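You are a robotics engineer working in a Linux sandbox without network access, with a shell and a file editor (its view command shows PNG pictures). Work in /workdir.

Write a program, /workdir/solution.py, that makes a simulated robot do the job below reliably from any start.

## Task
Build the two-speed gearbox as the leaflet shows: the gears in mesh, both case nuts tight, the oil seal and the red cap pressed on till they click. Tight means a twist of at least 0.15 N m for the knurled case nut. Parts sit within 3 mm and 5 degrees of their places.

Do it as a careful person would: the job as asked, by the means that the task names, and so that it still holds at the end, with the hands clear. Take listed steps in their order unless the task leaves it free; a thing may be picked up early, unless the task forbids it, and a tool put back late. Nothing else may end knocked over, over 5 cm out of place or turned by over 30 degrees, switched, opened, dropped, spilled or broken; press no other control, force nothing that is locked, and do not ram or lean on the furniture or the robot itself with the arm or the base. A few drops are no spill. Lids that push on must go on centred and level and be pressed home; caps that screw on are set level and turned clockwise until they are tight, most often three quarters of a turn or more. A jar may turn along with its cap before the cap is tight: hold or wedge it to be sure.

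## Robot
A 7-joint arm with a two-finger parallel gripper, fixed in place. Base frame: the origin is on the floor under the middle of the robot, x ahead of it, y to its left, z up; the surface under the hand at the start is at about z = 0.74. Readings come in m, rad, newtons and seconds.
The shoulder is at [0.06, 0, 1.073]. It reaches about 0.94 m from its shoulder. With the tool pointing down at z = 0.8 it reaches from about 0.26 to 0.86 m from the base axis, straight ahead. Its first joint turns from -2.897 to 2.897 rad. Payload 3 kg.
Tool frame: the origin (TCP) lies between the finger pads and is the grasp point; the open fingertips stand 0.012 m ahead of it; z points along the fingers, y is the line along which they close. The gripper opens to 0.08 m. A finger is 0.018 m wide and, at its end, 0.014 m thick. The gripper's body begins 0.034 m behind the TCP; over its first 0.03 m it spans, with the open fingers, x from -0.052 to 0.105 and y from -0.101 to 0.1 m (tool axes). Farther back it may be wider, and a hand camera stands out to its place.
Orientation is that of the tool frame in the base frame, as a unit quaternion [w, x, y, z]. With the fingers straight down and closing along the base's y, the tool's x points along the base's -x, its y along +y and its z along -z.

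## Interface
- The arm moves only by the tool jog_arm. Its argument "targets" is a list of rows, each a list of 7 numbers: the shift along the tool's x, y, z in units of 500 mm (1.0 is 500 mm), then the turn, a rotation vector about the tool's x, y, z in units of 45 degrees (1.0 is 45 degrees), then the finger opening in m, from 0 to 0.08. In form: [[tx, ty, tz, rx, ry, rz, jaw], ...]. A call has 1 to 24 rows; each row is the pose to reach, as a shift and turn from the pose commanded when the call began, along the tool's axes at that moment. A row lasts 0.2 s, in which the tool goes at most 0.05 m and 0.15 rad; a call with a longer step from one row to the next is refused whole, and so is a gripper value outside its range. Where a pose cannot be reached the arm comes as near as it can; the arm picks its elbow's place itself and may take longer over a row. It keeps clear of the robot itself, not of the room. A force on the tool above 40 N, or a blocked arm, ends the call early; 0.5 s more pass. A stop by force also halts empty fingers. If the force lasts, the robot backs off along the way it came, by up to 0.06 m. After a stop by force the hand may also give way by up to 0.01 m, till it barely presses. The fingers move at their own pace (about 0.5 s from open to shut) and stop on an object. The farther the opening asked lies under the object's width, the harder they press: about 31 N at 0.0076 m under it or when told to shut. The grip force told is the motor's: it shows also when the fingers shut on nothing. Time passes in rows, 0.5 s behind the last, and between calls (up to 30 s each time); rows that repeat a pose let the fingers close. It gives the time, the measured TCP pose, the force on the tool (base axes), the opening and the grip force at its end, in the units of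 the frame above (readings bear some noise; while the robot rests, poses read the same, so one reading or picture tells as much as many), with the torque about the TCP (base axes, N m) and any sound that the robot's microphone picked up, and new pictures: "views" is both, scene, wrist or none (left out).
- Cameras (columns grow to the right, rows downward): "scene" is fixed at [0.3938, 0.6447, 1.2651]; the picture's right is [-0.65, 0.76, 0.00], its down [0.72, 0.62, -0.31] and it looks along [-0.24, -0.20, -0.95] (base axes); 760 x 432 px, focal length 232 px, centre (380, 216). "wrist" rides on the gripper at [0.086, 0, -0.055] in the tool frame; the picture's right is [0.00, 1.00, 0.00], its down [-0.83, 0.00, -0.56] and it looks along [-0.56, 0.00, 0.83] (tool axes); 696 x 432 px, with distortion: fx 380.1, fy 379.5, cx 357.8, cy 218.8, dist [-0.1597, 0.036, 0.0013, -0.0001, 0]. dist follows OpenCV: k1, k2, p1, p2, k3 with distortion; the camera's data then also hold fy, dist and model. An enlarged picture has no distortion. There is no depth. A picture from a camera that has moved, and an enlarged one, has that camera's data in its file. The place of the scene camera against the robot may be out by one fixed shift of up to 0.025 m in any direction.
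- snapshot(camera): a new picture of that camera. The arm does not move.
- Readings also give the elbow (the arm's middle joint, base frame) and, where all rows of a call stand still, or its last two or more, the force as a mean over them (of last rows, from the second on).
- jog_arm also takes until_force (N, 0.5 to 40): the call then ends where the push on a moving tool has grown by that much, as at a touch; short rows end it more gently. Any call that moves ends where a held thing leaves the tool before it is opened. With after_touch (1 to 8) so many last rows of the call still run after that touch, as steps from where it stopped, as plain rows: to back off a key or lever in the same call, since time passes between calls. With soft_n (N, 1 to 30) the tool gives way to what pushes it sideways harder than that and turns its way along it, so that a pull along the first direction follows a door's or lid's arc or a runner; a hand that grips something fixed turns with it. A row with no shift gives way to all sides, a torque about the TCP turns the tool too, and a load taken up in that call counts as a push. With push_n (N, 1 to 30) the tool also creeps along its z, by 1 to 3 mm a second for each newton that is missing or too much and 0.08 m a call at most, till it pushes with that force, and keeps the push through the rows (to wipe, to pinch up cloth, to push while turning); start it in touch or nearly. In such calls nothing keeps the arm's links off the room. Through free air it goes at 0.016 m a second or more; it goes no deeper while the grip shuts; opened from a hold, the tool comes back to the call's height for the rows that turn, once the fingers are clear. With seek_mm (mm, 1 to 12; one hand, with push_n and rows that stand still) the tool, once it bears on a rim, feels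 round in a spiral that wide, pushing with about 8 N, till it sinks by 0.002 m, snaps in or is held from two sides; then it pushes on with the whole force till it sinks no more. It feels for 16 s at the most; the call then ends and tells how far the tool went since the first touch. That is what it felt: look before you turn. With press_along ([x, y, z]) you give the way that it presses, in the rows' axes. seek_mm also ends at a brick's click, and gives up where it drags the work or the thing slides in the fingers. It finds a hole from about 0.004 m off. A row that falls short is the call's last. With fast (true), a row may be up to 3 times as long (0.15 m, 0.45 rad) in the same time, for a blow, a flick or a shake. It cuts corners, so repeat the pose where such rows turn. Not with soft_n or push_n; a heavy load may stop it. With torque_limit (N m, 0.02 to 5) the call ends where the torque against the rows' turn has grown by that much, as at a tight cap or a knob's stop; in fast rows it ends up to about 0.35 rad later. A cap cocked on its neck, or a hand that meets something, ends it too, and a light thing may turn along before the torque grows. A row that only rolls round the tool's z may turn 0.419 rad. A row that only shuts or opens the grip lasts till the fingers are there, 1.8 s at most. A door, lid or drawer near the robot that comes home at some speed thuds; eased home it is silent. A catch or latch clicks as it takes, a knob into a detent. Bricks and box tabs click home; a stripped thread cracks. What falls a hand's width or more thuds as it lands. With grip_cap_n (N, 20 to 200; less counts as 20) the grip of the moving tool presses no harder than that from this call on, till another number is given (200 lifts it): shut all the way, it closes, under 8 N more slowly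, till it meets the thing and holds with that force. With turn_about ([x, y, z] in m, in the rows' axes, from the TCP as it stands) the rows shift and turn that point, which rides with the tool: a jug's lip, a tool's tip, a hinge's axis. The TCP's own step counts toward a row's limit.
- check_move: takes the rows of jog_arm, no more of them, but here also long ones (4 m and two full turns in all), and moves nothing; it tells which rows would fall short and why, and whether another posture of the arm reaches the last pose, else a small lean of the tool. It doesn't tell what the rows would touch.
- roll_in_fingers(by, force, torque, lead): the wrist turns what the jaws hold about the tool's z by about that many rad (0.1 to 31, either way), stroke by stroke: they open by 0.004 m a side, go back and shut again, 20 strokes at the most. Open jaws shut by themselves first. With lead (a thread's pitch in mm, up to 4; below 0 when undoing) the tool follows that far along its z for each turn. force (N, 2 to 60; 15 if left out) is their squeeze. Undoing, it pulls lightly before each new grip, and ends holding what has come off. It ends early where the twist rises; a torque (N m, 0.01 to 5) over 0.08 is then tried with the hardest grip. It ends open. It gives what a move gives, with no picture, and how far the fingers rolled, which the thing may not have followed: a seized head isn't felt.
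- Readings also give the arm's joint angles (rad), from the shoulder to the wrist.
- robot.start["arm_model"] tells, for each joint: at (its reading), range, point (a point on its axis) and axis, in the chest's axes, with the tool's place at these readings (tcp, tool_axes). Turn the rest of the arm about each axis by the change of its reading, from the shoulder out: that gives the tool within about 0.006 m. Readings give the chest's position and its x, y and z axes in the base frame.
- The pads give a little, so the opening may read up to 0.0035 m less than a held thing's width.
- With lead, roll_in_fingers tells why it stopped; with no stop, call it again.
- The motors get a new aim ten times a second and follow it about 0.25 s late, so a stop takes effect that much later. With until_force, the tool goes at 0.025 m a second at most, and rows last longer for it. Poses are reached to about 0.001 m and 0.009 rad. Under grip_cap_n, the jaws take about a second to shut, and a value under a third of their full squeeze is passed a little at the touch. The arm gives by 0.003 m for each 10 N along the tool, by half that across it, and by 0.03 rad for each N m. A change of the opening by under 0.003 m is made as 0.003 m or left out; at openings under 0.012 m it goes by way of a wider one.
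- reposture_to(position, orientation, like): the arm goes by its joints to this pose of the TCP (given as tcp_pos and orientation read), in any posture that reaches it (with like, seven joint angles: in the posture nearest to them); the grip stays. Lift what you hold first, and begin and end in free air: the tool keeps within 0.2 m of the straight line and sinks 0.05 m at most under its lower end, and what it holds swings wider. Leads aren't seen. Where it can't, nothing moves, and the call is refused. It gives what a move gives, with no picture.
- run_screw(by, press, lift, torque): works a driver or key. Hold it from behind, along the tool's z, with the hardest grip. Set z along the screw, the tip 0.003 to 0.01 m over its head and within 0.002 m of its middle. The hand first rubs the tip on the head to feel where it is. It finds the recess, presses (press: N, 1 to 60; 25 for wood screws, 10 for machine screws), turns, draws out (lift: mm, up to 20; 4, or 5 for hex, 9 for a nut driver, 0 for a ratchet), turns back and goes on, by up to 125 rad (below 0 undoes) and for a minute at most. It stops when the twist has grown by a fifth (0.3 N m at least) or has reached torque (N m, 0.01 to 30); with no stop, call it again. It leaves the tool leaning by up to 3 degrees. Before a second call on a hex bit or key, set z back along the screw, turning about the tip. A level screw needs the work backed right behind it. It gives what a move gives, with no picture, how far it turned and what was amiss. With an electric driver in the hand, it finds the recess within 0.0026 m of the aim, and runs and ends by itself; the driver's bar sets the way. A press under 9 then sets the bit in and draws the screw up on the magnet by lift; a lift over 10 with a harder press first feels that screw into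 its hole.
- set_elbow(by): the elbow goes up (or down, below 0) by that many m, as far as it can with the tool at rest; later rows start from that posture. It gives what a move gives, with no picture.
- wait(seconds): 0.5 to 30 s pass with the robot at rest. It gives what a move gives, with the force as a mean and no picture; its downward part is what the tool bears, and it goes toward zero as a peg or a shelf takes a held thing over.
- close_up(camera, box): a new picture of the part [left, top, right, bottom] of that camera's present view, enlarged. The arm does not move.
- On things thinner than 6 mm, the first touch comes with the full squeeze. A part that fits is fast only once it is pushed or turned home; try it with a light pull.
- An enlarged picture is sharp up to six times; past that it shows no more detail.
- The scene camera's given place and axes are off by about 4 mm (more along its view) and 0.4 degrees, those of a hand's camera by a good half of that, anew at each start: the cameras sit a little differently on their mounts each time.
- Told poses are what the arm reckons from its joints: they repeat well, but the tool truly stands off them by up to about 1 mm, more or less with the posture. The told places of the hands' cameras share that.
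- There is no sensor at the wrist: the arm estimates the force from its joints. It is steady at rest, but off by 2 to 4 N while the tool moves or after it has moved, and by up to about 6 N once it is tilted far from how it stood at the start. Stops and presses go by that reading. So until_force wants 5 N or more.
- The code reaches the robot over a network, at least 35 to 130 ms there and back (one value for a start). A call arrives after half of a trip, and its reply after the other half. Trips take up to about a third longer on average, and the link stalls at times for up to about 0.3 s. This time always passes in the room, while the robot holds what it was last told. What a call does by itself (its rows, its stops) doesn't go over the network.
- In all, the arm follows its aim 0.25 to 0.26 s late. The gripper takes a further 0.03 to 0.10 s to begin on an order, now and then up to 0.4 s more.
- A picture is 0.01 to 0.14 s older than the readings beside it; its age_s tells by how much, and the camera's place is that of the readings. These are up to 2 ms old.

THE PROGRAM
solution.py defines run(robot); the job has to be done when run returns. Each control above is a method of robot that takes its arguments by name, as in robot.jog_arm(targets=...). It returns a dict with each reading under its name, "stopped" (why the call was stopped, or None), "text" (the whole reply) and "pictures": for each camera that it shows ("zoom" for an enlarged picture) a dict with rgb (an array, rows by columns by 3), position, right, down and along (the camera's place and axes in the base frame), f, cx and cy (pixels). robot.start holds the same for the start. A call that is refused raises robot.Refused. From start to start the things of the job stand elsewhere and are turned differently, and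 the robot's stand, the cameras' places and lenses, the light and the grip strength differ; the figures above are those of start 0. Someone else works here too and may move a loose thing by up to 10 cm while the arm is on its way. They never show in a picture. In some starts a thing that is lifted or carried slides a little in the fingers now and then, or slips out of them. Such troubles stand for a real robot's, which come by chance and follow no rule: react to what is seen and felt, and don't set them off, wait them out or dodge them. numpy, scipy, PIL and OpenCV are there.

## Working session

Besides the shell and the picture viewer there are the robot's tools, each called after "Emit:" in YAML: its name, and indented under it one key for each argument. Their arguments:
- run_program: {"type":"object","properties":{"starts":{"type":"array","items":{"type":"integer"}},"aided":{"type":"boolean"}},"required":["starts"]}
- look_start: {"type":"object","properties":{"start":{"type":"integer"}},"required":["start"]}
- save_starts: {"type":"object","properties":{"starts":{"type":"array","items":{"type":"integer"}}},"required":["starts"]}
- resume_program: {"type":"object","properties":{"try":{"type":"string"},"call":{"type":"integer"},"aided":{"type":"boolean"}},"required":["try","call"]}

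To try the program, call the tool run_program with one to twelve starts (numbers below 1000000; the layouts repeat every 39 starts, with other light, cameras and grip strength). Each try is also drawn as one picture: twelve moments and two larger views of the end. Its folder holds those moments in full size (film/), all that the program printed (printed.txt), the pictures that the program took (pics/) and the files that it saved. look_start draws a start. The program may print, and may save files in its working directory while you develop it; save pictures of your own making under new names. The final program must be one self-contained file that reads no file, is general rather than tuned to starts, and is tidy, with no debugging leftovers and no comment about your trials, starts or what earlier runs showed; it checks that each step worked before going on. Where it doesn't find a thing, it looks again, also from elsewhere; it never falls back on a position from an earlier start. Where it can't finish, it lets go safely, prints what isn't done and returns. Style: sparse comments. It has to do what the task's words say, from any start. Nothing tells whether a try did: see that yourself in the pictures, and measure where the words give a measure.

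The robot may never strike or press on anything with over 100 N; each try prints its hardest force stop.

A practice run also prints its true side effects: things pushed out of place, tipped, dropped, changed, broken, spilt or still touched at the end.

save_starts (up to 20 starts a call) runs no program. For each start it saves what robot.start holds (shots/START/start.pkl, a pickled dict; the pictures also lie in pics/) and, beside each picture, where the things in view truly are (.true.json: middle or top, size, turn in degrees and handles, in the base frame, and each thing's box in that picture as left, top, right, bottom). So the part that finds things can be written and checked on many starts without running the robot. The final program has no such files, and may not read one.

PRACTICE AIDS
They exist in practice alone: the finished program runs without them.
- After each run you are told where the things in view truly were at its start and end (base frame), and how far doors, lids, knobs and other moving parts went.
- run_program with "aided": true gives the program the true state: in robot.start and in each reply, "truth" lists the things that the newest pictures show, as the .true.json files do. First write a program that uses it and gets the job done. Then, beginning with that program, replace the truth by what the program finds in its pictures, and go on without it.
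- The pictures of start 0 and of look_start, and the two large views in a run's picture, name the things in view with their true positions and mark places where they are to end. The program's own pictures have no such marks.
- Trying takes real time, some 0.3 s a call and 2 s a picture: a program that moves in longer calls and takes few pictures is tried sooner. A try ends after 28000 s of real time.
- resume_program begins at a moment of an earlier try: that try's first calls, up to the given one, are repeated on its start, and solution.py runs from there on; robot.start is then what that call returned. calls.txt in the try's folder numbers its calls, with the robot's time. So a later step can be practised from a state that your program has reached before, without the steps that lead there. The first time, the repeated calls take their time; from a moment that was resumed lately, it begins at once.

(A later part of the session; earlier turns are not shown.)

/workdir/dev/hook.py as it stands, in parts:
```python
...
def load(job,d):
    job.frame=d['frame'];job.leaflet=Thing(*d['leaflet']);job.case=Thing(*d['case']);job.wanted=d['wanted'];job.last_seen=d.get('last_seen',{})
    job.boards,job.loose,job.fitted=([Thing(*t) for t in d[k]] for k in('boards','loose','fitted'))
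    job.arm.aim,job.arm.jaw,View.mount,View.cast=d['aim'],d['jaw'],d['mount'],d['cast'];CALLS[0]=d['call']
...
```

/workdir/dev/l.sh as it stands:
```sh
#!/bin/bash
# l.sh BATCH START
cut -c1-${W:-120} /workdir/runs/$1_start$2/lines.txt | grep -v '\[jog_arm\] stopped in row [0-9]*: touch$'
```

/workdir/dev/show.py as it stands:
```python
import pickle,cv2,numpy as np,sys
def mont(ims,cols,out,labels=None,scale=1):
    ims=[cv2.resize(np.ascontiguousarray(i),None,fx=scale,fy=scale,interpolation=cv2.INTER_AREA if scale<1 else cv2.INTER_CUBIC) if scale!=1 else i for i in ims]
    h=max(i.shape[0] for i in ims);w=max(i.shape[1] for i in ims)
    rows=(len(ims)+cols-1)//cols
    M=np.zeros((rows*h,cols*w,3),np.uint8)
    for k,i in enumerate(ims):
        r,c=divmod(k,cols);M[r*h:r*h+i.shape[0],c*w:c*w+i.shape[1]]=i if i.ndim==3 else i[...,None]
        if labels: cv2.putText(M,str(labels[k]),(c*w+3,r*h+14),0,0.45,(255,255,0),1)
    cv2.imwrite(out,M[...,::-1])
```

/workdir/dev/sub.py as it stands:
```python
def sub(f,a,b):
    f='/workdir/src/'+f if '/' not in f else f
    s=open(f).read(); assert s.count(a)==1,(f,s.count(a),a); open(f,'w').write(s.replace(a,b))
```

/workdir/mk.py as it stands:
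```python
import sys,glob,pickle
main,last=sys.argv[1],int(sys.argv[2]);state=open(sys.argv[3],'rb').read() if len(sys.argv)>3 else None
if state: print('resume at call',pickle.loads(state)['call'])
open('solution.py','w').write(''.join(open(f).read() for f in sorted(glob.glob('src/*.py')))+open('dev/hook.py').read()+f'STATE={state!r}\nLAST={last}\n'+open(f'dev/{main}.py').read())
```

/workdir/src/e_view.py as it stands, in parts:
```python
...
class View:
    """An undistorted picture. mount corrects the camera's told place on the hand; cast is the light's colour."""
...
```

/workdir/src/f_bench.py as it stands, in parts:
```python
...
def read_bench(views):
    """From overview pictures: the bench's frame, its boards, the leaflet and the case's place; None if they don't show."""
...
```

```bash
cd /workdir && cat runs/029_start1/lines.txt; cat src/f_bench.py
```

```text
rss 180
Traceback (most recent call last):
  File "solution.py", line 1822, in run
    else: job.look_round()
          ~~~~~~~~~~~~~~^^
  File "solution.py", line 1158, in look_round
    if bench := read_bench(views):
                ~~~~~~~~~~^^^^^^^
  File "solution.py", line 803, in read_bench
    centre, sides, angle = cv2.minAreaRect(np.float32(places[patch][:, :2]))
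                           ~~~~~~~~~~~~~~~^^^^^^^^^^^^^^^^^^^^^^^^^^^^^^^^^^
cv2.error: OpenCV(4.12.0) /io/opencv/modules/imgproc/src/convhull.cpp:143: error: (-215:Assertion failed) total >= 0 && (depth == CV_32F || depth == CV_32S) in function 'convexHull'


# ---------------------------------------------------------------- the bench

GRID = 2.5
STANDING = (40, 40, 0.3, 0.002, 0.002, 0.3)


def plan_view(views, image_of, height):
    """The pictures' mean, seen from straight above, over the robot's surroundings; also each cell's place."""
    steps = np.arange(-1150, 1150, GRID, dtype=np.float32)
    places = np.dstack([*np.meshgrid(steps, steps), np.full((len(steps),) * 2, np.float32(height))])
    images, strips = [image_of(view) for view in views], []
    for strip in np.array_split(places, 20):
        shown = [view.shows(strip) for view in views]
        total = sum(view.sample(image, view.project(strip)) * seen for view, image, seen in zip(views, images, shown))
        strips.append(total / np.maximum(sum(shown), 1))
    return np.vstack(strips), places


def patches(mask, closing):
    """The filled outlines of a mask's patches, largest first."""
    mask = cv2.morphologyEx(np.uint8(mask), cv2.MORPH_OPEN, np.ones((3, 3)))
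    mask = cv2.morphologyEx(mask, cv2.MORPH_CLOSE, np.ones((closing, closing)))
    outlines = sorted(cv2.findContours(mask, cv2.RETR_EXTERNAL, cv2.CHAIN_APPROX_NONE)[0], key=cv2.contourArea, reverse=True)
    return [cv2.fillConvexPoly(np.zeros_like(mask), cv2.convexHull(outline), 1) > 0 for outline in outlines[:4]]


def read_bench(views):
    """From overview pictures: the bench's frame, its boards, the leaflet and the case's place; None if they don't show."""
    for _ in range(2):
        wood = np.vstack([view.chroma()[view.tint("wood") > 0.9] for view in views])
        green = np.vstack([view.chroma()[view.tint("table") > 0.9] for view in views])
        if min(len(wood), len(green)) < 2000:
            return None
        View.cast = View.cast + (np.median(wood, 0) - TINTS["wood"] + np.median(green, 0) - TINTS["table"]) / 2
        for view in views:
            view.forget()
    green, places = plan_view(views, lambda view: view.tint("table"), TABLE)
    table = patches(green > 0.5, 9)[0]
    boards = []
    for patch in patches((plan_view(views, lambda view: view.tint("wood"), BOARD)[0] > 0.45) & table, 5):
        centre, sides, angle = cv2.minAreaRect(np.float32(places[patch][:, :2]))
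        if 255 < min(sides) and max(sides) < 345:
            T = pose((*centre, TABLE), spin(np.radians(angle)))
            boards.append(fit(SHAPES["board"], T, views, (25, 15, 8, 5), STANDING))
    if len(boards) != 2:
        return None
    boards.sort(key=lambda T: -azimuth(T[:3, 3]))
    along = heading(boards[1][:3, 3] - boards[0][:3, 3])
    boards = [T @ spin(PI / 2 * round((along - heading(T[:3, 0])) / (PI / 2))) for T in boards]
    frame = pose((boards[0][:3, 3] + boards[1][:3, 3]) / 2, spin(along + np.mean([wrap(heading(T[:3, 0]) - along) for T in boards])))
    blue = plan_view(views, lambda view: view.tint("blue"), TABLE + 12)[0] * table
    blue[apply(inv(frame), places)[..., 1] > 230] = 0
    case = places.reshape(-1, 3)[cv2.blur(blue, (64, 64)).argmax()].astype(float)
    paper = plan_view(views, lambda view: view.tint("grey") * (view.log[..., 1] > np.median(view.log[..., 1])), BOARD)[0]
    sheets = patches((paper > 0.7) & table & (apply(inv(frame), places)[..., 1] > 130), 11)
    if not sheets:
        return None
    sheet = apply(inv(frame), places[sheets[0]])
    foot = sheet[sheet[:, 1] < sheet[:, 1].min() + 60]
    T = frame @ pose(((foot[:, 0].min() + foot[:, 0].max()) / 2, foot[:, 1].min() + 8, 10), rot([LEAFLET_SLOPE, 0, 0]))
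    leaflet = fit(SHAPES["leaflet"], T, views, (25, 15, 8, 5), (30, 30, 2, 0.02, 0.002, 0.2), frame)
    return frame, [Thing("holder board", boards[0]), Thing("gear board", boards[1])], Thing("leaflet", leaflet), case


def find_case(view, near):
    shape, label = SHAPES["case"], [[x, -66, 12] for x in np.linspace(-38, 38, 20)]
    turns = [pose((*near[:2], TABLE), spin(k * PI / 36)) for k in range(72)]
    found = [fit(shape, T, [view], (5, 3, 2), STANDING) for T in search(view, shape, ("grey", "blue"), turns, 50)[:6]]
    return max(found, key=lambda T: support(shape, T, [view]) + 0.3 * view.sample(view.tint("brass"), view.project(apply(T, label))).mean())


def ground(boards, points, margin=0.0):
    """The height of the table or board under each point."""
    on_board = [np.abs(apply(inv(board.pose), points)[..., :2]).max(-1) < 150 + margin for board in boards]
    return np.where(np.any(on_board, 0), BOARD, TABLE)


# ---------------------------------------------------------------- finding parts

SURE, LIKELY = 0.55, 0.3


def attitudes(kind, leaning):
    """The rotations to try for a part: standing, or leaning and lying."""
    leans = kind.leans if leaning else ((0, 1), (180, 1))[:1 + (kind.leans is TUMBLING)]
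    phases = min(kind.phases, 3) if leaning else kind.phases
    return [rot(direction(2 * PI * k / count) * np.radians(angle)) @ rot([0, 0, kind.period * n / phases])
            for angle, count in leans for k in range(count) for n in range(phases)]


def likeness(thing, views, blockers=()):
    """How well the pictures bear a part out, by its edges and its colour."""
    inside, outside = [], []
    for view in views:
        tint, filling = view.tint(*KINDS[thing.name].colours), apply(thing.pose, thing.shape.filling)
        glare = np.float32(0.7) * (view.rgb.max(-1) > 247)
        inside += list(view.sample(np.maximum(tint, glare), view.project(filling))[view.shows(filling)])
        outside += list(view.sample(tint, surround(view, thing.shape, thing.pose)))
    mirroring = 2.5 if "shaft" in thing.name else 1.25
    colour = np.clip(mirroring * np.sum(inside) / (len(inside) + 2), 0, 1) * (1 - 0.7 * np.mean(outside))
    return support(thing.shape, thing.pose, views, blockers) * (0.2 + 0.8 * colour)


def locate(name, view, near, radius, boards, leaning):
    """The best pose of a standing or a leaning part within radius of a place, after its likeness."""
    kind, shape, poses, found = KINDS[name], SHAPES[name], [], []
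    for R in attitudes(kind, leaning):
        T = pose((0, 0, 0), R) @ pose(-shape.middle)
        rise = np.ptp(apply(T, shape.points)[:, 2]) / 2
        height = TABLE + rise + 4 * (abs(R[2, 2]) < 0.1) if leaning else ground(boards, near) + kind.raised + rise
        poses.append(shifted(T, view.onto(view.project(near), height)))
    for T in search(view, shape, kind.colours, poses, radius)[:5 if leaning else 3] if poses else []:
        thing = refined(Thing(name, T), view, boards, 0.15 if leaning or shape.radius > 50 else 0.03)
        found.append((likeness(thing, [view], boards) - 0.03 * leaning, thing))
    return max(found, key=lambda pair: pair[0], default=(0.0, None))


def refined(thing, view, boards, lean):
    """The part fitted to a picture, and set down on the surface that it seems to rest on."""
    shape, kind = thing.shape, KINDS[thing.name]
    T = fit(shape, thing.pose, [view], (3.5, 2.5, 1.5, 1, 0.7)[int(shape.radius < 50):], (9, 9, 3, lean, lean, 0.2), blockers=boards)
    if T[2, 2] < 0 and not kind.sided:
        T = T @ pose(2 * shape.middle, FLIP)
    axis, middle = T[:3, 2] * np.sign(T[2, 2]), apply(T, shape.middle)
    level = angle_between(axis, UP) < (0.035 if shape.radius > 50 else 0.07)
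    rested = pose(middle, between(axis, UP)) @ shifted(T, -middle) if level else T
    points = apply(rested, shape.points)
    lowest = points[points[:, 2].argmin()]
    floor = ground(boards, middle) if level else ground(boards, lowest, -2)
    gap = min(floor - lowest[2], BOARD + kind.raised - lowest[2], key=abs) if kind.raised else floor - lowest[2]
    if abs(gap) < 1 + 0.018 * norm(view.eye - middle):
        rested = shifted(rested, view.onto(view.project(middle), middle[2] + gap) - middle)
        lean = 0.002 if level else 0.02
        T = fit(shape, rested, [view], (1, 0.7), (3, 3, 0.1, lean, lean, 0.1), blockers=boards)
    return Thing(thing.name, T)


def with_bore(thing, view, blockers=()):
    """A gear turned by whole teeth till its six-sided bore agrees with the picture too."""
    if thing.name not in ("pinion", "small brass gear", "sprocket"):
        return thing
    period = KINDS[thing.name].period
    turns = [thing.pose @ spin(k * period) for k in range(2 if thing.name == "sprocket" else round(2 * PI / period))]
    hub = hub_of(thing.name)
    return Thing(thing.name, max(turns, key=lambda T: support(hub, T, [view], blockers)))


@functools.cache
def hub_of(name):
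    outer, *_, hole = SHAPES[name].pieces
    return Shape([Piece(CIRCLE, turned(0, hole.z[-1], 11), drawn=[]), hole], 0.4)


def blots(view, name):
    """Places in a picture where a blot of a part's colour and size lies, each after its strength."""
    kind, shape = KINDS[name], SHAPES[name]
    scale = view.scale(view.onto(view.centre, BOARD))
    size = min(shape.radius, 45) * scale
    tint = view.tint(*kind.colours[:1]) if name == "bearing" else view.tint(*kind.colours)
    if kind.colours[0] in ("grey", "brass"):
        tint = np.maximum(tint, np.float32(0.6) * (view.rgb.max(-1) > 247))
    shrink = max(1, int(size / 6))
    tint, size = cv2.blur(tint, (shrink, shrink))[::shrink, ::shrink], size / shrink
    strength = cv2.GaussianBlur(tint, (0, 0), 0.8 * size) - cv2.GaussianBlur(tint, (0, 0), 1.9 * size)
    y, x = np.nonzero((strength > 0.03) & (strength == cv2.dilate(strength, np.ones((int(1.5 * size) | 1,) * 2))))
    pixels = np.c_[x, y] * shrink
    room = np.minimum(pixels, view.size - pixels).min(1) / scale
    places = view.onto(pixels, BOARD + min(shape.height / 2, 25))
    return [(s * min(1, r / (shape.extent + 8)), p) for s, r, p in zip(strength[y, x], room, places) if r > 0.6 * shape.radius + 3]


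def covers(thing, place, margin):
    """Whether a place lies within a thing's outline as seen from above."""
    hull = cv2.convexHull(np.float32(thing.skin[:, :2]))
    if thing.name == "gasket" and OUTLINE.size_at(apply(inv(thing.pose), place)[:2]) < 19 - margin:
        return False
    return cv2.pointPolygonTest(hull, tuple(map(float, place[:2])), True) > -margin


def take_stock(views, wanted, boards, taken, disproved):
    """The wanted parts (names, with repeats) that the pictures show clear of the things taken."""
    found, guesses = [], []
    for leaning in (False, True):
        for name in sorted(set(wanted), key=lambda name: (-SHAPES[name].radius, name)):
            seeds, tried = [(*blot, view) for view in views for blot in blots(view, name)], []
            for _, place, view in sorted(seeds, key=lambda seed: -seed[0]):
                if sum(thing.name == name for thing in found) >= wanted.count(name) or len(tried) >= 24:
                    break
                if any(covers(thing, place, 2) for thing in taken + found) or sum(norm(place - p) < 20 for p in tried) >= 2:
                    continue
                tried.append(place)
                score, thing = locate(name, view, place, 8 + 0.35 * SHAPES[name].extent, boards, leaning)
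                if score > SURE:
                    found.append(thing)
                elif score > 0.2 and not any(wrong.name == name and covers(wrong, thing.middle, 5) for wrong in disproved):
                    guesses.append((score, thing))
    for _, guess in sorted(guesses, key=lambda pair: -pair[0]):
        if (sum(thing.name == guess.name for thing in found) < wanted.count(guess.name)
                and not any(covers(thing, guess.middle, 2) for thing in taken + found)):
            found.append(guess)
    return found
```

```bash
cd /workdir && cat src/e_view.py
```

```text
# ---------------------------------------------------------------- seeing

TINTS = {"wood": (0.17, -0.37), "table": (-0.25, -0.21), "grey": (0.0, -0.06), "brass": (0.22, -0.7),
         "bronze": (0.55, -0.55), "brown": (0.37, -0.38), "green": (-0.43, -0.34), "deep green": (-0.65, -0.24),
         "blue": (-0.22, 0.27), "red": (0.85, -0.05)}


class View:
    """An undistorted picture. mount corrects the camera's told place on the hand; cast is the light's colour."""
    mount, cast = np.eye(4), np.zeros(2)

    def __init__(self, picture, tool=None, opening=80.0):
        self.rgb, self.opening = picture["rgb"], opening
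        self.f, self.centre = float(picture["f"]), np.array([picture["cx"], picture["cy"]]) - 0.5
        axes = Rotation.from_matrix(np.c_[picture["right"], picture["down"], picture["along"]]).as_matrix()
        self.tool = None if tool is None else pose(tool[:3, 3], axes @ CAMERA[:3, :3].T)
        self.told = pose(1000 * np.asarray(picture["position"]), axes) if tool is None else self.tool @ CAMERA
        self.forget()

    def forget(self):
        self.size = np.array(self.rgb.shape[1::-1])
        self.log = np.log(self.rgb.astype(np.float32) + 14)
        self.tensors, self.tints = {}, None

    def cropped(self, point, half, scale):
        """The part round a point, with scale pixels to a millimetre."""
        crop, k, size = copy.copy(self), scale / self.scale(point), 2 * int(half * scale) + 1
        offset = size // 2 - k * self.project(point)
        smooth = cv2.GaussianBlur(self.rgb, (0, 0), 0.4 / k) if k < 0.8 else self.rgb
        crop.rgb = cv2.warpAffine(smooth, np.c_[k * np.eye(2), offset], (size, size), borderMode=cv2.BORDER_REPLICATE)
        crop.f, crop.centre = k * self.f, k * self.centre + offset
        crop.forget()
        return crop

    def chroma(self):
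        smooth = cv2.GaussianBlur(self.log, (0, 0), 0.9)
        return smooth[..., ::2] - smooth[..., 1:2] - View.cast.astype(np.float32)

    def tint(self, *names):
        """How likely each pixel has one of these colours."""
        if self.tints is None:
            red, blue = cv2.split(self.chroma())
            odds = [np.exp(-np.minimum((np.square(red - r) + np.square(blue - b)) / 0.012, 80)) for r, b in TINTS.values()]
            total = sum(odds)
            self.tints = {name: np.uint8(255 * odd / total + 0.5) for name, odd in zip(TINTS, odds)}
        return sum(self.tints[name] / np.float32(255) for name in names)

    @property
    def camera(self):
        return self.told if self.tool is None else self.told @ View.mount

    @property
    def eye(self):
        return self.camera[:3, 3]

    def project(self, points):
        p = apply(inv(self.camera), points)
        return p[..., :2] / np.maximum(p[..., 2:], 1.0) * self.f + self.centre

    def onto(self, pixels, height):
        """Where the rays through the pixels meet a level plane."""
        pixels = np.asarray(pixels, float)
        rays = np.concatenate([(pixels - self.centre) / self.f, np.ones_like(pixels[..., :1])], -1) @ self.camera[:3, :3].T
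        return self.eye + rays * (height - self.eye[2]) / np.minimum(rays[..., 2:], -0.05)

    def scale(self, point):
        """Pixels to a millimetre."""
        return self.f / max(20.0, apply(inv(self.camera), point)[2])

    def shows(self, points, margin=3):
        """Which points are in the picture and not behind a finger."""
        pixels = self.project(points)
        shown = ((pixels > margin) & (pixels < self.size - 1 - margin)).all(-1)
        if self.tool is None:
            return shown
        eye = apply(inv(self.tool), self.eye)
        rays = apply(inv(self.tool), points) - eye
        rays[np.abs(rays) < 1e-6] = 1e-6
        for side in (1, -1):
            for near, far, back, front in ((0.3, 15.5, -9.0, TIP + 0.5), (9.0, 40.0, -45.0, -4.0)):
                a = (np.array([-10, side * (self.opening / 2 + near), back]) - eye) / rays
                b = (np.array([10, side * (self.opening / 2 + far), front]) - eye) / rays
                enter, leave = np.minimum(a, b).max(-1), np.maximum(a, b).min(-1)
                shown &= (enter > leave) | (enter > 1)
        return shown

    def sample(self, image, pixels):
        pixels = np.asarray(pixels, np.float32)
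        flat = pixels.reshape(-1, 1, 2) if pixels.ndim < 3 else pixels
        values = cv2.remap(image, flat[..., 0], flat[..., 1], cv2.INTER_LINEAR, borderMode=cv2.BORDER_REPLICATE)
        return values.reshape(pixels.shape[:-1] + image.shape[2:])

    def tensor(self, blur):
        if blur not in self.tensors:
            smooth = cv2.GaussianBlur(self.log, (0, 0), blur)
            gx, gy = (cv2.Sobel(smooth, -1, *order) * (blur / 8) for order in ((1, 0), (0, 1)))
            self.tensors[blur] = np.dstack([(gx * gx).sum(2), (gx * gy).sum(2), (gy * gy).sum(2)])
        return self.tensors[blur]

    def normals(self, points, tangents):
        along = unit(self.project(points + 0.1 * tangents) - self.project(points))
        return np.c_[-along[:, 1], along[:, 0]]

    def match(self, points, tangents, reach):
        """For each model edge point: its normal, the way to the likeliest edge along it, and that edge's strength."""
        n = self.normals(points, tangents)
        blur = 0.9 if reach < 6 else 1.4 if reach < 14 else 2.5
        step = 0.6 * blur
        ways = np.arange(-int(reach / step) - 1, int(reach / step) + 2) * step
        J = self.sample(self.tensor(blur), self.project(points)[:, None] + n[:, None] * ways[:, None])
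        across = J[..., 0] * n[:, :1] ** 2 + 2 * J[..., 1] * n[:, :1] * n[:, 1:] + J[..., 2] * n[:, 1:] ** 2
        edge = np.sqrt(np.maximum(3 * across - 2 * (J[..., 0] + J[..., 2]), 0))
        a, b, c = edge[:, :-2], edge[:, 1:-1], edge[:, 2:]
        strength = b * b / (b * b + 0.025 ** 2) * ((b >= a) & (b > c))
        best = np.arange(len(n)), np.argmax(strength * np.exp(-2 * (ways[1:-1] / reach) ** 2), 1)
        finer = np.clip(0.5 * (a - c)[best] / np.minimum((a - 2 * b + c)[best], -1e-9), -0.5, 0.5)
        return n, ways[1:-1][best[1]] + step * finer, strength[best]


def edge_terms(view, shape, T, reach, blockers=(), most=700):
    """Visible edge points, the pixel gradient along each one's normal, the way to the seen edge, its strength."""
    points, tangents = shape.edges(apply(inv(T), view.eye), most)
    points, tangents = apply(T, points), tangents @ T[:3, :3].T
    shown = view.shows(points)
    for other in blockers:
        shown[shown] = ~other.shape.hides(apply(inv(other.pose), points[shown]), apply(inv(other.pose), view.eye))
    points, tangents = points[shown], tangents[shown]
    if len(points) < 8:
        return np.zeros((0, 3)), np.zeros((0, 3)), np.zeros(0), np.zeros(0)
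    n, ways, strength = view.match(points, tangents, max(2.0, reach * view.scale(points.mean(0))))
    p = apply(inv(view.camera), points)
    gradient = np.c_[n, -np.sum(n * p[:, :2], 1) / p[:, 2]] * (view.f / p[:, 2:])
    return points, gradient @ view.camera[:3, :3].T, ways, strength


def robust_step(rows, ways, weights, cuts, prior, pull):
    step = np.zeros(rows.shape[1])
    for _ in range(6):
        w = weights / (1 + ((ways - rows @ step) / cuts) ** 2)
        step = np.linalg.solve(rows.T @ (rows * w[:, None]) + prior, rows.T @ (w * ways) + prior @ pull)
    return step


def nudged(T, step, about):
    return pose(about + step[:3], rot(step[3:6])) @ shifted(T, -about)


def fit(shape, T, views, reaches, slack=(30, 30, 30, 1, 1, 1), axes=np.eye(3), blockers=()):
    """Draws a shape's edges onto those seen; slack tells how far it may be off T, along and about the axes."""
    start, frame = T, np.kron(np.eye(2), axes[:3, :3])
    prior = frame @ np.diag(1 / np.square(slack)) @ frame.T
    for reach in reaches:
        middle, stack = apply(T, shape.middle), []
        for view in views:
            points, gradient, ways, strength = edge_terms(view, shape, T, reach, blockers)
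            cut = np.full(len(ways), max(0.6, reach * view.scale(middle) / 4))
            stack.append((np.c_[gradient, np.cross(points - middle, gradient)], ways, strength * 60 / (len(ways) + 30) / cut ** 2, cut))
        pull = np.r_[apply(start, shape.middle) - middle, rotvec(start @ inv(T))]
        T = nudged(T, robust_step(*map(np.concatenate, zip(*stack)), prior, pull), middle)
    return T


def support(shape, T, views, blockers=()):
    """The share of a shape's edges that the views bear out."""
    shares = []
    for view in views:
        ways, strength = edge_terms(view, shape, T, 0.9, blockers)[2:]
        shares += list(strength * np.exp(-(ways / max(1.2, 0.4 * view.scale(T[:3, 3]))) ** 2))
    return float(np.sum(shares) / (len(shares) + 8))


def calibrate(shape, T, views):
    """Finds the camera's true place on the hand together with the pose of a thing that stands on the table."""
    slack = np.r_[30, 30, 0.3, 0.002, 0.002, 1, 3, 3, 5, 0.006, 0.006, 0.006, np.full(3 * len(views), 0.3)]
    total, terms = np.zeros(len(slack)), []
    for view in views:
        own = search(view, shape, ("grey", "blue"), [T @ spin(turn) for turn in (0, -0.02, 0.02)], 12)[0]
        own = fit(shape, own, [view], (4, 3, 2, 1.5, 1, 0.8, 0.6), (9, 9, 9, 0.02, 0.02, 0.1))
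        points, gradient, ways, strength = edge_terms(view, shape, own, 0.6, most=2500)
        terms.append((apply(inv(own), points), apply(inv(view.camera), points), gradient @ view.camera[:3, :3], ways, strength))
    for cut in (30, 5, 1, 0.7):
        stack = []
        for k, (view, (model, seen, slope, ways, strength)) in enumerate(zip(views, terms)):
            points, gradient = apply(T, model), slope @ view.camera[:3, :3].T
            each = np.zeros((len(ways), len(views), 3))
            each[:, k] = gradient
            rows = np.c_[gradient, np.cross(points - T[:3, 3], gradient), -slope, -np.cross(seen, slope), each.reshape(len(ways), -1)]
            ways = ways + np.sum(slope * (seen - apply(inv(view.camera), points)), 1)
            stack.append((rows, ways, strength * 500 / (len(ways) + 30), np.full(len(ways), cut)))
        step = robust_step(*map(np.concatenate, zip(*stack)), np.diag(slack ** -2.0), -total)
        total[:12] += step[:12]
        T = nudged(T, step, T[:3, 3])
        View.mount = View.mount @ pose(step[6:9], rot(step[9:12]))
    return T


def search(view, shape, colours, poses, radius):
    """Slides each pose across the picture by up to radius; returns the best place of each, best first."""
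    middle = apply(poses[0], shape.middle)
    scale = np.clip(34 / shape.extent, 0.7, 2.4)
    crop = view.cropped(middle, 1.5 * shape.extent + radius + 12, scale)
    J, maps = crop.tensor(0.9), []
    for c, s in (direction(k * PI / 8)[:2] for k in range(8)):
        edge = np.maximum(3 * (J[..., 0] * c * c + 2 * J[..., 1] * c * s + J[..., 2] * s * s) - 2 * (J[..., 0] + J[..., 2]), 0)
        edge = np.float32(edge / (edge + 0.035 ** 2))
        maps.append(0.5 * (edge + cv2.dilate(edge, np.ones((3, 3)))) - 0.6 * cv2.blur(edge, (11, 11)))
    reach = int(radius * scale)
    windows = np.lib.stride_tricks.sliding_window_view(np.array(maps + [crop.tint(*colours)]), (2 * reach + 1,) * 2, (1, 2))

    def mean(channel, pixels):
        x, y = np.clip(np.round(pixels).astype(int) - reach, 0, windows.shape[1] - 1).T
        return windows[channel, y, x].mean(0)

    found = []
    for T in poses:
        points, tangents = shape.edges(apply(inv(T), view.eye), 300)
        points = apply(T, points)
        n = crop.normals(points, tangents @ T[:3, :3].T)
        score = mean(np.round(np.arctan2(n[:, 1], n[:, 0]) * 8 / PI).astype(int) % 8, crop.project(points))
        score += 0.25 * mean(8, crop.project(apply(T, shape.filling))) - 0.2 * mean(8, surround(crop, shape, T))
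        y, x = np.unravel_index(score.argmax(), score.shape)
        middle = apply(T, shape.middle)
        found.append((score.max(), shifted(T, crop.onto(crop.project(middle) + [x - reach, y - reach], middle[2]) - middle)))
    return [T for _, T in sorted(found, key=lambda pair: -pair[0])]


def surround(view, shape, T):
    """Pixels just outside a shape's outline."""
    pixels = view.project(apply(T, shape.points))
    ways = np.array([direction(k * PI / 12)[:2] for k in range(24)])
    return pixels[np.argmax(pixels @ ways.T, 0)] + ways * (1.5 + 1.5 * view.scale(T[:3, 3]))
```

```bash
cd /workdir && cat dev/sub.py && python3 - <<'E'
exec(open('dev/sub.py').read())
sub('f_bench.py',"cv2.minAreaRect(np.float32(places[patch][:, :2]))","cv2.minAreaRect(places[patch][:, :2].copy())")
E
ls runs/029_start1/pics; cat dev/dry.py; cat dev/lib.py | head -40
```

```text
def sub(f,a,b):
    f='/workdir/src/'+f if '/' not in f else f
    s=open(f).read(); assert s.count(a)==1,(f,s.count(a),a); open(f,'w').write(s.replace(a,b))
000_scene.json
000_scene.png
000_wrist.json
000_wrist.png
002_zoom.json
002_zoom.png
005_zoom.json
005_zoom.png
# dry.py RUN STATE: job object from a saved state
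exec(open('/workdir/dev/lib.py').read())
def note(*a): print(*[x for x in a if not isinstance(x,(View,Thing))])
class R: start=pickle.load(open('/workdir/shots/0/start.pkl','rb'))
def job_of(run,k):
    d=pickle.load(open(f'/workdir/runs/{run}/state{k:02d}.pkl','rb'));job=Builder(R)
    job.frame=d['frame'];job.leaflet=Thing(*d['leaflet']);job.case=Thing(*d['case']);job.wanted=d['wanted']
    job.boards,job.loose,job.fitted=([Thing(*t) for t in d[k]] for k in('boards','loose','fitted'))
    job.arm.aim,job.arm.jaw,View.mount,View.cast=d['aim'],d['jaw'],d['mount'],d['cast']
    return job
import sys,pickle,glob,json,time; sys.path.insert(0,'/workdir/dev')
from show import mont
for _f in sorted(glob.glob('/workdir/src/*.py')): exec(compile(open(_f).read(),_f,'exec'))
np.set_printoptions(precision=2,suppress=True,linewidth=170)
def draw(v,items,k=1,crop=None,most=1500):
    im=cv2.resize(v.rgb,None,fx=k,fy=k,interpolation=cv2.INTER_CUBIC).copy()
    for sh,T in items:
        p,_=sh.edges(apply(inv(T),v.eye),most);p=apply(T,p);p=p[v.shows(p)]
        for u in np.round((v.project(p)+.5)*k-.5).astype(int): im[u[1],u[0]]=(255,0,255)
    if crop is not None:
        c=(v.project(crop[0])+.5)*k;r=crop[1]*v.scale(crop[0])*k
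        im=cv2.resize(cv2.getRectSubPix(im,(int(2*r),int(2*r)),tuple(map(float,c))),(crop[2],crop[2]),interpolation=cv2.INTER_AREA)
    return im
def truth(s):
    T=[]
    for c in('scene','wrist'):
        for t in json.load(open(f'/workdir/shots/{s%39}/pics/000_{c}.true.json'))['things']:
            if not any(u['name']==t['name'] and u['centre']==t['centre'] for u in T): T.append(t)
    return T
def note(*a): pass
def getlog(run):
    L=pickle.load(open(f'/workdir/runs/{run}/log.pkl','rb'))
    for e in L:
        v=View.__new__(View);v.__dict__.update(e['view']);v.rgb=v.rgb if v.rgb.ndim==3 else cv2.imdecode(v.rgb,1);e['v']=v
    return L
def use(e):
    View.mount,View.cast=e['mount'],e['cast'];e['v'].forget();return e['v']
```

```bash
cd /workdir && python3 - <<'E'
exec(open('dev/lib.py').read())
from PIL import Image
def pic(p):
    j=json.load(open(p+'.json'))
    return j
j=pic('runs/029_start1/pics/002_zoom');print({k:(v if not isinstance(v,(list,dict)) or len(v)<5 else '...') for k,v in j.items()})
E
```

```text
{'position': [0.2788, 0.3083, 1.2726], 'right': [-0.8182, 0.575, 0.0039], 'down': [0.5361, 0.7604, 0.3667], 'along': [0.2079, 0.3021, -0.9303], 'f': 315.8, 'cx': 358.8, 'cy': 221.4, 'age_s': 0.054}
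```

```bash
cd /workdir && cat >> dev/lib.py <<'E'
def runpic(p):
    from PIL import Image
    j=json.load(open(p+'.json'));j['rgb']=np.array(Image.open(p+'.png').convert('RGB'));return j
E
python3 - <<'E'
exec(open('dev/lib.py').read())
vs=[View(runpic('runs/029_start1/pics/00%d_zoom'%k)) for k in (2,5)]
t=time.time();b=read_bench(vs);print(time.time()-t,b[0],b[3])
ps=sorted(glob.glob('runs/028_start4/pics/*_zoom.png'))
print(len(ps),ps[:20])
E
```

```text
0.7870254516601562 [[  0.74   0.67   0.   465.38]
 [ -0.67   0.74  -0.   397.4 ]
 [ -0.     0.     1.   740.49]
 [  0.     0.     0.     1.  ]] [460.  347.5 740. ]
167 ['runs/028_start4/pics/002_zoom.png', 'runs/028_start4/pics/005_zoom.png', 'runs/028_start4/pics/008_zoom.png', 'runs/028_start4/pics/010_zoom.png', 'runs/028_start4/pics/013_zoom.png', 'runs/028_start4/pics/015_zoom.png', 'runs/028_start4/pics/018_zoom.png', 'runs/028_start4/pics/020_zoom.png', 'runs/028_start4/pics/023_zoom.png', 'runs/028_start4/pics/025_zoom.png', 'runs/028_start4/pics/027_zoom.png', 'runs/028_start4/pics/030_zoom.png', 'runs/028_start4/pics/032_zoom.png', 'runs/028_start4/pics/034_zoom.png', 'runs/028_start4/pics/037_zoom.png', 'runs/028_start4/pics/039_zoom.png', 'runs/028_start4/pics/041_zoom.png', 'runs/028_start4/pics/044_zoom.png', 'runs/028_start4/pics/054_zoom.png', 'runs/028_start4/pics/055_zoom.png']
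```

```bash
cd /workdir && python3 mk.py main1 20
```

```text
(no output)
```

Emit:
run_program:
  starts: [1,3,7,8]

```text
start 1: the program ran to its end; ended at 475 s after 269 calls; force stops 0; side effects: none; picture: runs/030_start1/film.png
truly, at the start (base frame, m): gearbox case middle [0.447, 0.368, 0.787], turned -113.0 degrees; ball bearing middle [0.263, 0.48, 0.754], turned 171.0 degrees; ball bearing middle [0.277, 0.404, 0.754], turned -148.0 degrees; long main shaft middle [0.289, 0.546, 0.791], turned -41.0 degrees; short lay shaft middle [0.387, 0.704, 0.777], turned -83.0 degrees; large gear middle [0.52, 0.152, 0.753], turned -43.0 degrees; small pinion middle [0.653, 0.045, 0.753], turned -117.0 degrees; black selector ring middle [0.699, 0.362, 0.753], turned -98.0 degrees; bronze spacer middle [0.545, 0.1, 0.755], turned 141.0 degrees; large brass gear middle [0.624, 0.329, 0.753], turned -163.0 degrees; small brass gear middle [0.815, 0.14, 0.752], turned 4.0 degrees; thrust washer middle [0.7, 0.141, 0.758], turned -43.0 degrees; green case gasket middle [0.176, 0.595, 0.758], turned -41.0 degrees; gearbox cover middle [0.29, 0.79, 0.771], turned -78.0 degrees; chain sprocket middle [0.828, 0.235, 0.753], turned 136.0 degrees; knurled case nut middle [0.442, 0.57, 0.755], turned 138.0 degrees
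truly, at the end (base frame, m): gearbox case middle [0.447, 0.368, 0.787], turned -113.0 degrees; ball bearing middle [0.439, 0.35, 0.775], turned 55.0 degrees; ball bearing middle [0.455, 0.386, 0.776], turned -96.0 degrees; long main shaft middle [0.289, 0.546, 0.791], turned -41.0 degrees; short lay shaft middle [0.387, 0.704, 0.777], turned -83.0 degrees; large gear middle [0.52, 0.152, 0.753], turned -43.0 degrees; small pinion middle [0.653, 0.045, 0.753], turned -117.0 degrees; black selector ring middle [0.699, 0.362, 0.753], turned -98.0 degrees; bronze spacer middle [0.545, 0.1, 0.755], turned 141.0 degrees; large brass gear middle [0.624, 0.329, 0.753], turned -163.0 degrees; small brass gear middle [0.815, 0.14, 0.752], turned 4.0 degrees; thrust washer middle [0.7, 0.141, 0.758], turned -43.0 degrees; brass dowel middle [0.35, 0.641, 0.76], turned -29.0 degrees; brass dowel middle [0.264, 0.613, 0.76], turned -68.0 degrees; green case gasket middle [0.176, 0.595, 0.758], turned -41.0 degrees; gearbox cover middle [0.29, 0.79, 0.771], turned -78.0 degrees
<run_path>.Trouble: the lay shaft is not fitted | ['the fingers met something over the lay shaft', 'the lay shaft could not be taken', 'the fingers met something over the lay shaft', 'the fingers met something over the lay shaft', 'the fingers met something over the lay shaft', 'the fingers met something over the lay shaft']

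start 3: the program ran to its end; ended at 1163 s after 634 calls; force stops 0; side effects: none; picture: runs/030_start3/film.png
truly, at the start (base frame, m): gearbox case middle [0.169, 0.594, 0.787], turned 0.0 degrees; ball bearing middle [0.022, 0.456, 0.753], turned 135.0 degrees; ball bearing middle [-0.056, 0.557, 0.754], turned 117.0 degrees; long main shaft middle [-0.086, 0.47, 0.791], turned -10.0 degrees; short lay shaft middle [0.011, 0.567, 0.777], turned 70.0 degrees; large gear middle [0.357, 0.395, 0.753], turned -23.0 degrees; small pinion middle [0.468, 0.376, 0.753], turned 33.0 degrees; black selector ring middle [0.573, 0.519, 0.755], turned 26.0 degrees; bronze spacer middle [0.489, 0.494, 0.755], turned 132.0 degrees; large brass gear middle [0.52, 0.586, 0.753], turned -127.0 degrees; small brass gear middle [0.526, 0.437, 0.753], turned 27.0 degrees; thrust washer middle [0.527, 0.523, 0.758], turned 4.0 degrees; brass dowel middle [0.024, 0.637, 0.76], turned -87.0 degrees; green case gasket middle [-0.208, 0.454, 0.758], turned -10.0 degrees; gearbox cover middle [-0.229, 0.606, 0.773], turned -135.0 degrees; chain sprocket middle [0.338, 0.601, 0.753], turned 16.0 degrees
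truly, at the end (base frame, m): gearbox case middle [0.169, 0.594, 0.787], turned 0.0 degrees; long main shaft middle [0.149, 0.594, 0.811], turned -29.0 degrees; large gear middle [0.15, 0.594, 0.786], turned 2.0 degrees; large brass gear middle [0.149, 0.594, 0.807], turned -104.0 degrees; small brass gear middle [0.188, 0.594, 0.808], turned 70.0 degrees; thrust washer middle [0.149, 0.594, 0.813], turned 34.0 degrees; green case gasket middle [0.403, 0.471, 0.75], turned -80.0 degrees; gearbox cover middle [-0.229, 0.606, 0.773], turned -135.0 degrees; chain sprocket middle [0.338, 0.601, 0.753], turned 16.0 degrees; knurled case nut middle [0.014, 0.388, 0.75], turned 71.0 degrees; knurled case nut middle [-0.027, 0.622, 0.755], turned -53.0 degrees; green oil seal middle [0.472, 0.667, 0.753], turned -136.0 degrees; red shaft cap middle [0.351, 0.663, 0.755], turned -89.0 degrees; gear board middle [0.457, 0.524, 0.748], turned 4.0 degrees; gearbox leaflet middle [0.203, 0.818, 0.873], turned -2.0 degrees
<run_path>.Trouble: the gasket is not fitted | ['the bearing sits badly in the fingers', 'the bearing sits badly in the fingers', 'the bearing sits badly in the fingers', 'the bearing sits badly in the fingers', 'the bearing sits badly in the fingers', 'the bearing sits badly in the fingers']

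start 7: the program ran to its end; ended at 339 s after 216 calls; force stops 0; side effects: none; picture: runs/030_start7/film.png
truly, at the start (base frame, m): gearbox case middle [0.478, -0.106, 0.787], turned 90.0 degrees; ball bearing middle [0.608, 0.043, 0.754], turned -92.0 degrees; ball bearing middle [0.471, 0.027, 0.753], turned -142.0 degrees; long main shaft middle [0.487, 0.136, 0.791], turned -90.0 degrees; short lay shaft middle [0.668, 0.055, 0.777], turned -1.0 degrees; large gear middle [0.359, -0.269, 0.752], turned -23.0 degrees; small pinion middle [0.64, -0.399, 0.753], turned 159.0 degrees; black selector ring middle [0.596, -0.514, 0.755], turned -94.0 degrees; large brass gear middle [0.51, -0.268, 0.753], turned -90.0 degrees; small brass gear middle [0.359, -0.413, 0.751], turned -39.0 degrees; thrust washer middle [0.51, -0.438, 0.758], turned -90.0 degrees; brass dowel middle [0.373, 0.146, 0.76], turned 129.0 degrees; brass dowel middle [0.662, 0.123, 0.76], turned -88.0 degrees; green case gasket middle [0.45, 0.253, 0.758], turned -90.0 degrees; gearbox cover middle [0.663, 0.262, 0.773], turned 165.0 degrees; chain sprocket middle [0.583, -0.29, 0.753], turned 146.0 degrees
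truly, at the end (base frame, m): gearbox case middle [0.478, -0.106, 0.787], turned 90.0 degrees; ball bearing middle [0.478, -0.125, 0.775], turned -166.0 degrees; ball bearing middle [0.457, -0.239, 0.754], turned 8.0 degrees; long main shaft middle [0.487, 0.136, 0.791], turned -90.0 degrees; short lay shaft middle [0.668, 0.055, 0.777], turned -1.0 degrees; large gear middle [0.359, -0.269, 0.752], turned -22.0 degrees; small pinion middle [0.64, -0.399, 0.753], turned 159.0 degrees; black selector ring middle [0.596, -0.514, 0.755], turned -94.0 degrees; bronze spacer middle [0.419, -0.528, 0.75], turned 14.0 degrees; large brass gear middle [0.51, -0.268, 0.753], turned -90.0 degrees; small brass gear middle [0.359, -0.413, 0.751], turned -39.0 degrees; thrust washer middle [0.51, -0.438, 0.758], turned -90.0 degrees; brass dowel middle [0.373, 0.146, 0.76], turned 129.0 degrees; green case gasket middle [0.45, 0.253, 0.758], turned -90.0 degrees; gearbox cover middle [0.663, 0.262, 0.773], turned 165.0 degrees; chain sprocket middle [0.583, -0.29, 0.753], turned 146.0 degrees
<run_path>.Trouble: the bearing is not fitted | ['the bearing sits badly in the fingers', 'the bearing sits badly in the fingers', 'stopped in row 4: the held thing left the too', 'stopped in row 11: the held thing left the to', 'the bearing sits badly in the fingers', 'the bearing sits badly in the fingers']

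start 8: the program ran to its end; ended at 799 s after 492 calls; force stops 0; side effects: gb nut0 is still touched; picture: runs/030_start8/film.png
truly, at the start (base frame, m): gearbox case middle [0.555, -0.253, 0.787], turned -90.0 degrees; ball bearing middle [0.403, -0.065, 0.754], turned -15.0 degrees; ball bearing middle [0.356, -0.093, 0.754], turned -50.0 degrees; long main shaft middle [0.468, -0.028, 0.791], turned -91.0 degrees; short lay shaft middle [0.364, -0.14, 0.768], turned -99.0 degrees; large gear middle [0.442, -0.452, 0.753], turned -150.0 degrees; small pinion middle [0.367, -0.46, 0.75], turned 111.0 degrees; black selector ring middle [0.602, -0.369, 0.755], turned 5.0 degrees; bronze spacer middle [0.438, -0.541, 0.755], turned 68.0 degrees; large brass gear middle [0.659, -0.641, 0.753], turned 166.0 degrees; small brass gear middle [0.668, -0.471, 0.753], turned -61.0 degrees; thrust washer middle [0.535, -0.59, 0.758], turned -85.0 degrees; brass dowel middle [0.507, 0.151, 0.76], turned -64.0 degrees; brass dowel middle [0.428, -0.113, 0.76], turned -142.0 degrees; green case gasket middle [0.432, 0.089, 0.758], turned -91.0 degrees; gearbox cover middle [0.579, 0.088, 0.773], turned -91.0 degrees
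truly, at the end (base frame, m): gearbox case middle [0.553, -0.255, 0.787], turned -92.0 degrees; long main shaft middle [0.554, -0.235, 0.811], turned -124.0 degrees; green case gasket middle [0.554, -0.255, 0.785], turned -91.0 degrees; gearbox cover middle [0.554, -0.254, 0.809], turned -92.0 degrees; chain sprocket middle [0.418, -0.648, 0.753], turned -160.0 degrees; knurled case nut middle [0.552, -0.313, 0.875], turned -153.0 degrees; knurled case nut middle [0.663, 0.137, 0.75], turned -108.0 degrees; gear board middle [0.533, -0.52, 0.748], turned -85.0 degrees; gearbox leaflet middle [0.829, -0.257, 0.873], turned -91.0 degrees; gearbox shaft board middle [0.503, 0.017, 0.75], turned -91.0 degrees
<run_path>.Trouble: the nut is not fitted | ['a move was refused (row 1 steps farther than ', 'a move was refused (row 1 steps farther than ', 'a move was refused (row 1 steps farther than ', 'a move was refused (row 1 steps farther than ', 'a move was refused (row 1 steps farther than ', 'a move was refused (row 1 steps farther than ']
```

```bash
cd /workdir; dev/l.sh 030 1 | head -60; echo; dev/l.sh 030 7 | head -50
```

```text
rss 394
14 calibrated 0.66 0.02 -1.32 6.04 | 0.0 0.0 -0.1
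44 survey 15 20 [('cover', 5), ('sprocket', 21), ('small brass gear', 25), ('selector ring', 29)] missing 0
44 ==== state 0 bearing t=59 cpu=37
46 inspect#0 bearing 0.85 [277.7 404.1 754. ] tilt 0
49 gripped bearing 30.70 32 30.40
52 held#1 bearing 0.88 0.16 0.20 0.15 | 0.1 0.0 -1.0
53 case#2  0.62 0.32 0.19 0.14 | -0.0 0.0 -0.0
56 lower bearing 31.20 32.91 [ 0.4 -0.7  0. ] [1.6, 0.3, 3.0] 30.70
57 lower bearing 27.00 29.41 [ 0.4 -0.7  0. ] [-0.8, -2.4, 4.1] 30.00
62 case#3  0.62 -0.20 -0.40 0.02 | -0.0 0.0 0.0
63 fitted#4 bearing 0.88 -19.60 0.11 30.56 | -1.2 0.4 150.2
63 ==== state 1 bearing t=118 cpu=40
65 inspect#5 bearing 0.86 [263.  479.6 754. ] tilt 0
68 gripped bearing 30.70 32 30.00
71 held#6 bearing 0.81 0.28 -0.15 0.25 | -0.0 0.2 -0.8
72 case#7  0.64 0.02 0.20 -0.05 | -0.0 -0.0 0.1
75 lower bearing 31.20 32.81 [ 0.2 -0.2  0. ] [0.1, -0.8, 3.0] 30.00
76 lower bearing 27.00 29.21 [ 0.2 -0.2  0. ] [0.3, -1.8, 5.9] 30.30
81 case#8  0.66 -0.32 0.02 -0.01 | -0.0 0.0 -0.0
82 fitted#9 bearing 0.86 19.53 0.37 30.10 | -0.3 0.3 -13.9
82 ==== state 2 lay shaft t=149 cpu=43
84 inspect#10 lay shaft 0.31 [287.7 547.3 777.5] tilt 0
86 TROUBLE the fingers met something over the lay shaft
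90 survey 1 2 [('lay shaft', 0), ('dowel', 0)] missing 0
92 inspect#11 lay shaft 0.28 [289.2 547.1 777.5] tilt 0
94 survey 1 1 [('lay shaft', 0)] missing 0
96 inspect#12 lay shaft 0.27 [289.  547.4 777.5] tilt 0
98 survey 1 1 [('lay shaft', 0)] missing 0
100 inspect#13 lay shaft 0.26 [289.2 547.4 777.5] tilt 0
102 survey 1 1 [('lay shaft', 0)] missing 0
104 inspect#14 lay shaft 0.29 [289.  547.3 777.5] tilt 0
106 survey 1 1 [('lay shaft', 0)] missing 0
108 inspect#15 lay shaft 0.27 [289.  547.5 777.5] tilt 0
110 survey 1 1 [('lay shaft', 0)] missing 0
112 inspect#16 lay shaft 0.29 [289.1 547.3 777.5] tilt 0
114 survey 1 1 [('lay shaft', 0)] missing 0
116 inspect#17 lay shaft 0.24 [288.8 547.3 777.5] tilt 0
118 survey 1 1 [('lay shaft', 0)] missing 0
120 inspect#18 lay shaft 0.30 [288.8 547.3 777.5] tilt 0
122 survey 1 1 [('lay shaft', 0)] missing 0
124 inspect#19 lay shaft 0.28 [289.2 547.4 777.5] tilt 0
126 survey 1 1 [('lay shaft', 0)] missing 0
128 inspect#20 lay shaft 0.29 [289.2 547.1 777.5] tilt 0
130 survey 1 1 [('lay shaft', 0)] missing 0
132 inspect#21 lay shaft 0.29 [289.1 547.2 777.5] tilt 0
134 survey 1 1 [('lay shaft', 0)] missing 0
136 inspect#22 lay shaft 0.25 [289.  547.6 777.5] tilt 0
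138 survey 1 1 [('lay shaft', 0)] missing 0
140 inspect#23 lay shaft 0.30 [289.  547.6 777.5] tilt 0
142 survey 1 1 [('lay shaft', 0)] missing 0
144 inspect#24 lay shaft 0.37 [288.9 546.4 777.5] tilt 0
144 TROUBLE the lay shaft could not be taken
148 inspect#25 lay shaft 0.30 [288.9 547.2 777.5] tilt 0
150 survey 1 1 [('lay shaft', 0)] missing 0
152 inspect#26 lay shaft 0.28 [290.1 546.5 777.5] tilt 0
154 survey 1 0 [] missing 1
162 survey 4 1 [('lay shaft', 0)] missing 0
164 inspect#27 lay shaft 0.16 [235.6 270.3 753.3] tilt 92
166 survey 1 0 [] missing 1

rss 322
14 calibrated 0.61 0.42 -0.25 1.93 | -0.1 0.1 0.2
34 survey 10 20 [('large gear', 15), ('small brass gear', 23), ('bearing', 37), ('spacer', 27), ('pinion', 15)] missing 
34 ==== state 0 bearing t=52 cpu=22
36 inspect#0 bearing 0.83 [608.1  43.  753.9] tilt 0
39 gripped bearing 30.20 32 33.60
42 held#1 bearing 0.84 -0.50 0.51 -0.93 | -0.1 0.2 1.1
43 case#2  0.63 0.73 0.18 -0.91 | 0.0 -0.0 0.0
46 lower bearing 31.20 32.18 [-0.1  0.2  0. ] [-1.4, 0.2, 2.1] 30.20
47 lower bearing 27.00 28.78 [-0.1  0.2  0. ] [0.6, -3.7, 4.9] 30.00
52 case#3  0.61 0.08 0.28 -0.45 | 0.0 0.0 -0.0
53 fitted#4 bearing 0.84 -19.40 -0.02 29.75 | 0.4 0.2 -149.9
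53 ==== state 1 bearing t=98 cpu=24
56 inspect#5 bearing 0.82 [469.3  27.6 753.1] tilt 37
59 gripped bearing 30.80 32 34.00
62 held#6 bearing 0.93 0.22 -0.77 -0.58 | -0.7 -0.0 0.2
65 set down bearing 0.22 36.85
70 inspect#7 bearing 0.64 [ 420.4 -356.8  754.1] tilt 0
73 gripped bearing 31.00 32 33.80
76 held#8 bearing 0.81 -0.78 1.74 2.66 | -0.4 0.2 -0.0
77 case#9  0.54 -1.40 -1.71 1.21 | -0.0 0.0 -0.3
77 TROUBLE the bearing sits badly in the fingers
80 TROUBLE the bearing sits badly in the fingers
84 held#10 bearing 0.82 0.04 -0.13 -0.11 | -0.1 -0.0 0.6
87 set down bearing 0.26 0.16
92 inspect#11 bearing 0.70 [ 419.6 -357.   754.1] tilt 0
94 inspect#12 bearing 0.65 [ 419.3 -358.1  754.1] tilt 0
96 inspect#13 bearing 0.68 [ 419.6 -357.7  754.1] tilt 0
99 gripped bearing 30.40 32 34.00
101   [jog_arm] stopped in row 4: the held thing left the tool; the commanded pose is now the measured one | stopped in 
101 TROUBLE stopped in row 4: the held thing left the tool; the commanded pose is now the measured one
108 survey 1 1 [('bearing', 0)] missing 0
110 inspect#14 bearing 0.67 [ 418.7 -359.   754.1] tilt 0
112 inspect#15 bearing 0.69 [ 418.5 -358.3  754.1] tilt 0
115 gripped bearing 30.70 32 33.90
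117   [jog_arm] heard: thud | stopped in row 11: the held thing left the tool; the commanded pose is now the measured on
117 TROUBLE stopped in row 11: the held thing left the tool; the commanded pose is now the measured one
124 case#16  0.58 0.00 0.30 0.95 | -0.0 0.0 0.3
125 fitted#17 bearing 0.21 19.24 -0.14 30.72 | -0.3 0.3 -1.1
127 case#18  0.66 -0.23 0.45 0.71 | -0.0 0.0 0.1
128 fitted#19 bearing 0.25 19.83 0.13 33.93 | 0.3 0.5 -1.0
130 case#20  0.63 0.46 -0.54 1.11 | -0.0 0.0 0.0
131 fitted#21 bearing 0.22 19.30 0.17 33.91 | -0.3 -0.4 -1.2
133 survey 1 0 [] missing 1
141 survey 4 0 [] missing 1
153 survey 6 0 [] missing 1
161 survey 4 1 [('bearing', 0)] missing 0
163 inspect#22 bearing 0.74 [ 334.3 -317.7  745.1] tilt 0
166 gripped bearing 30.60 32 34.10
169 held#23 bearing 0.82 -0.50 -0.49 1.35 | 0.3 -0.3 -0.5
```

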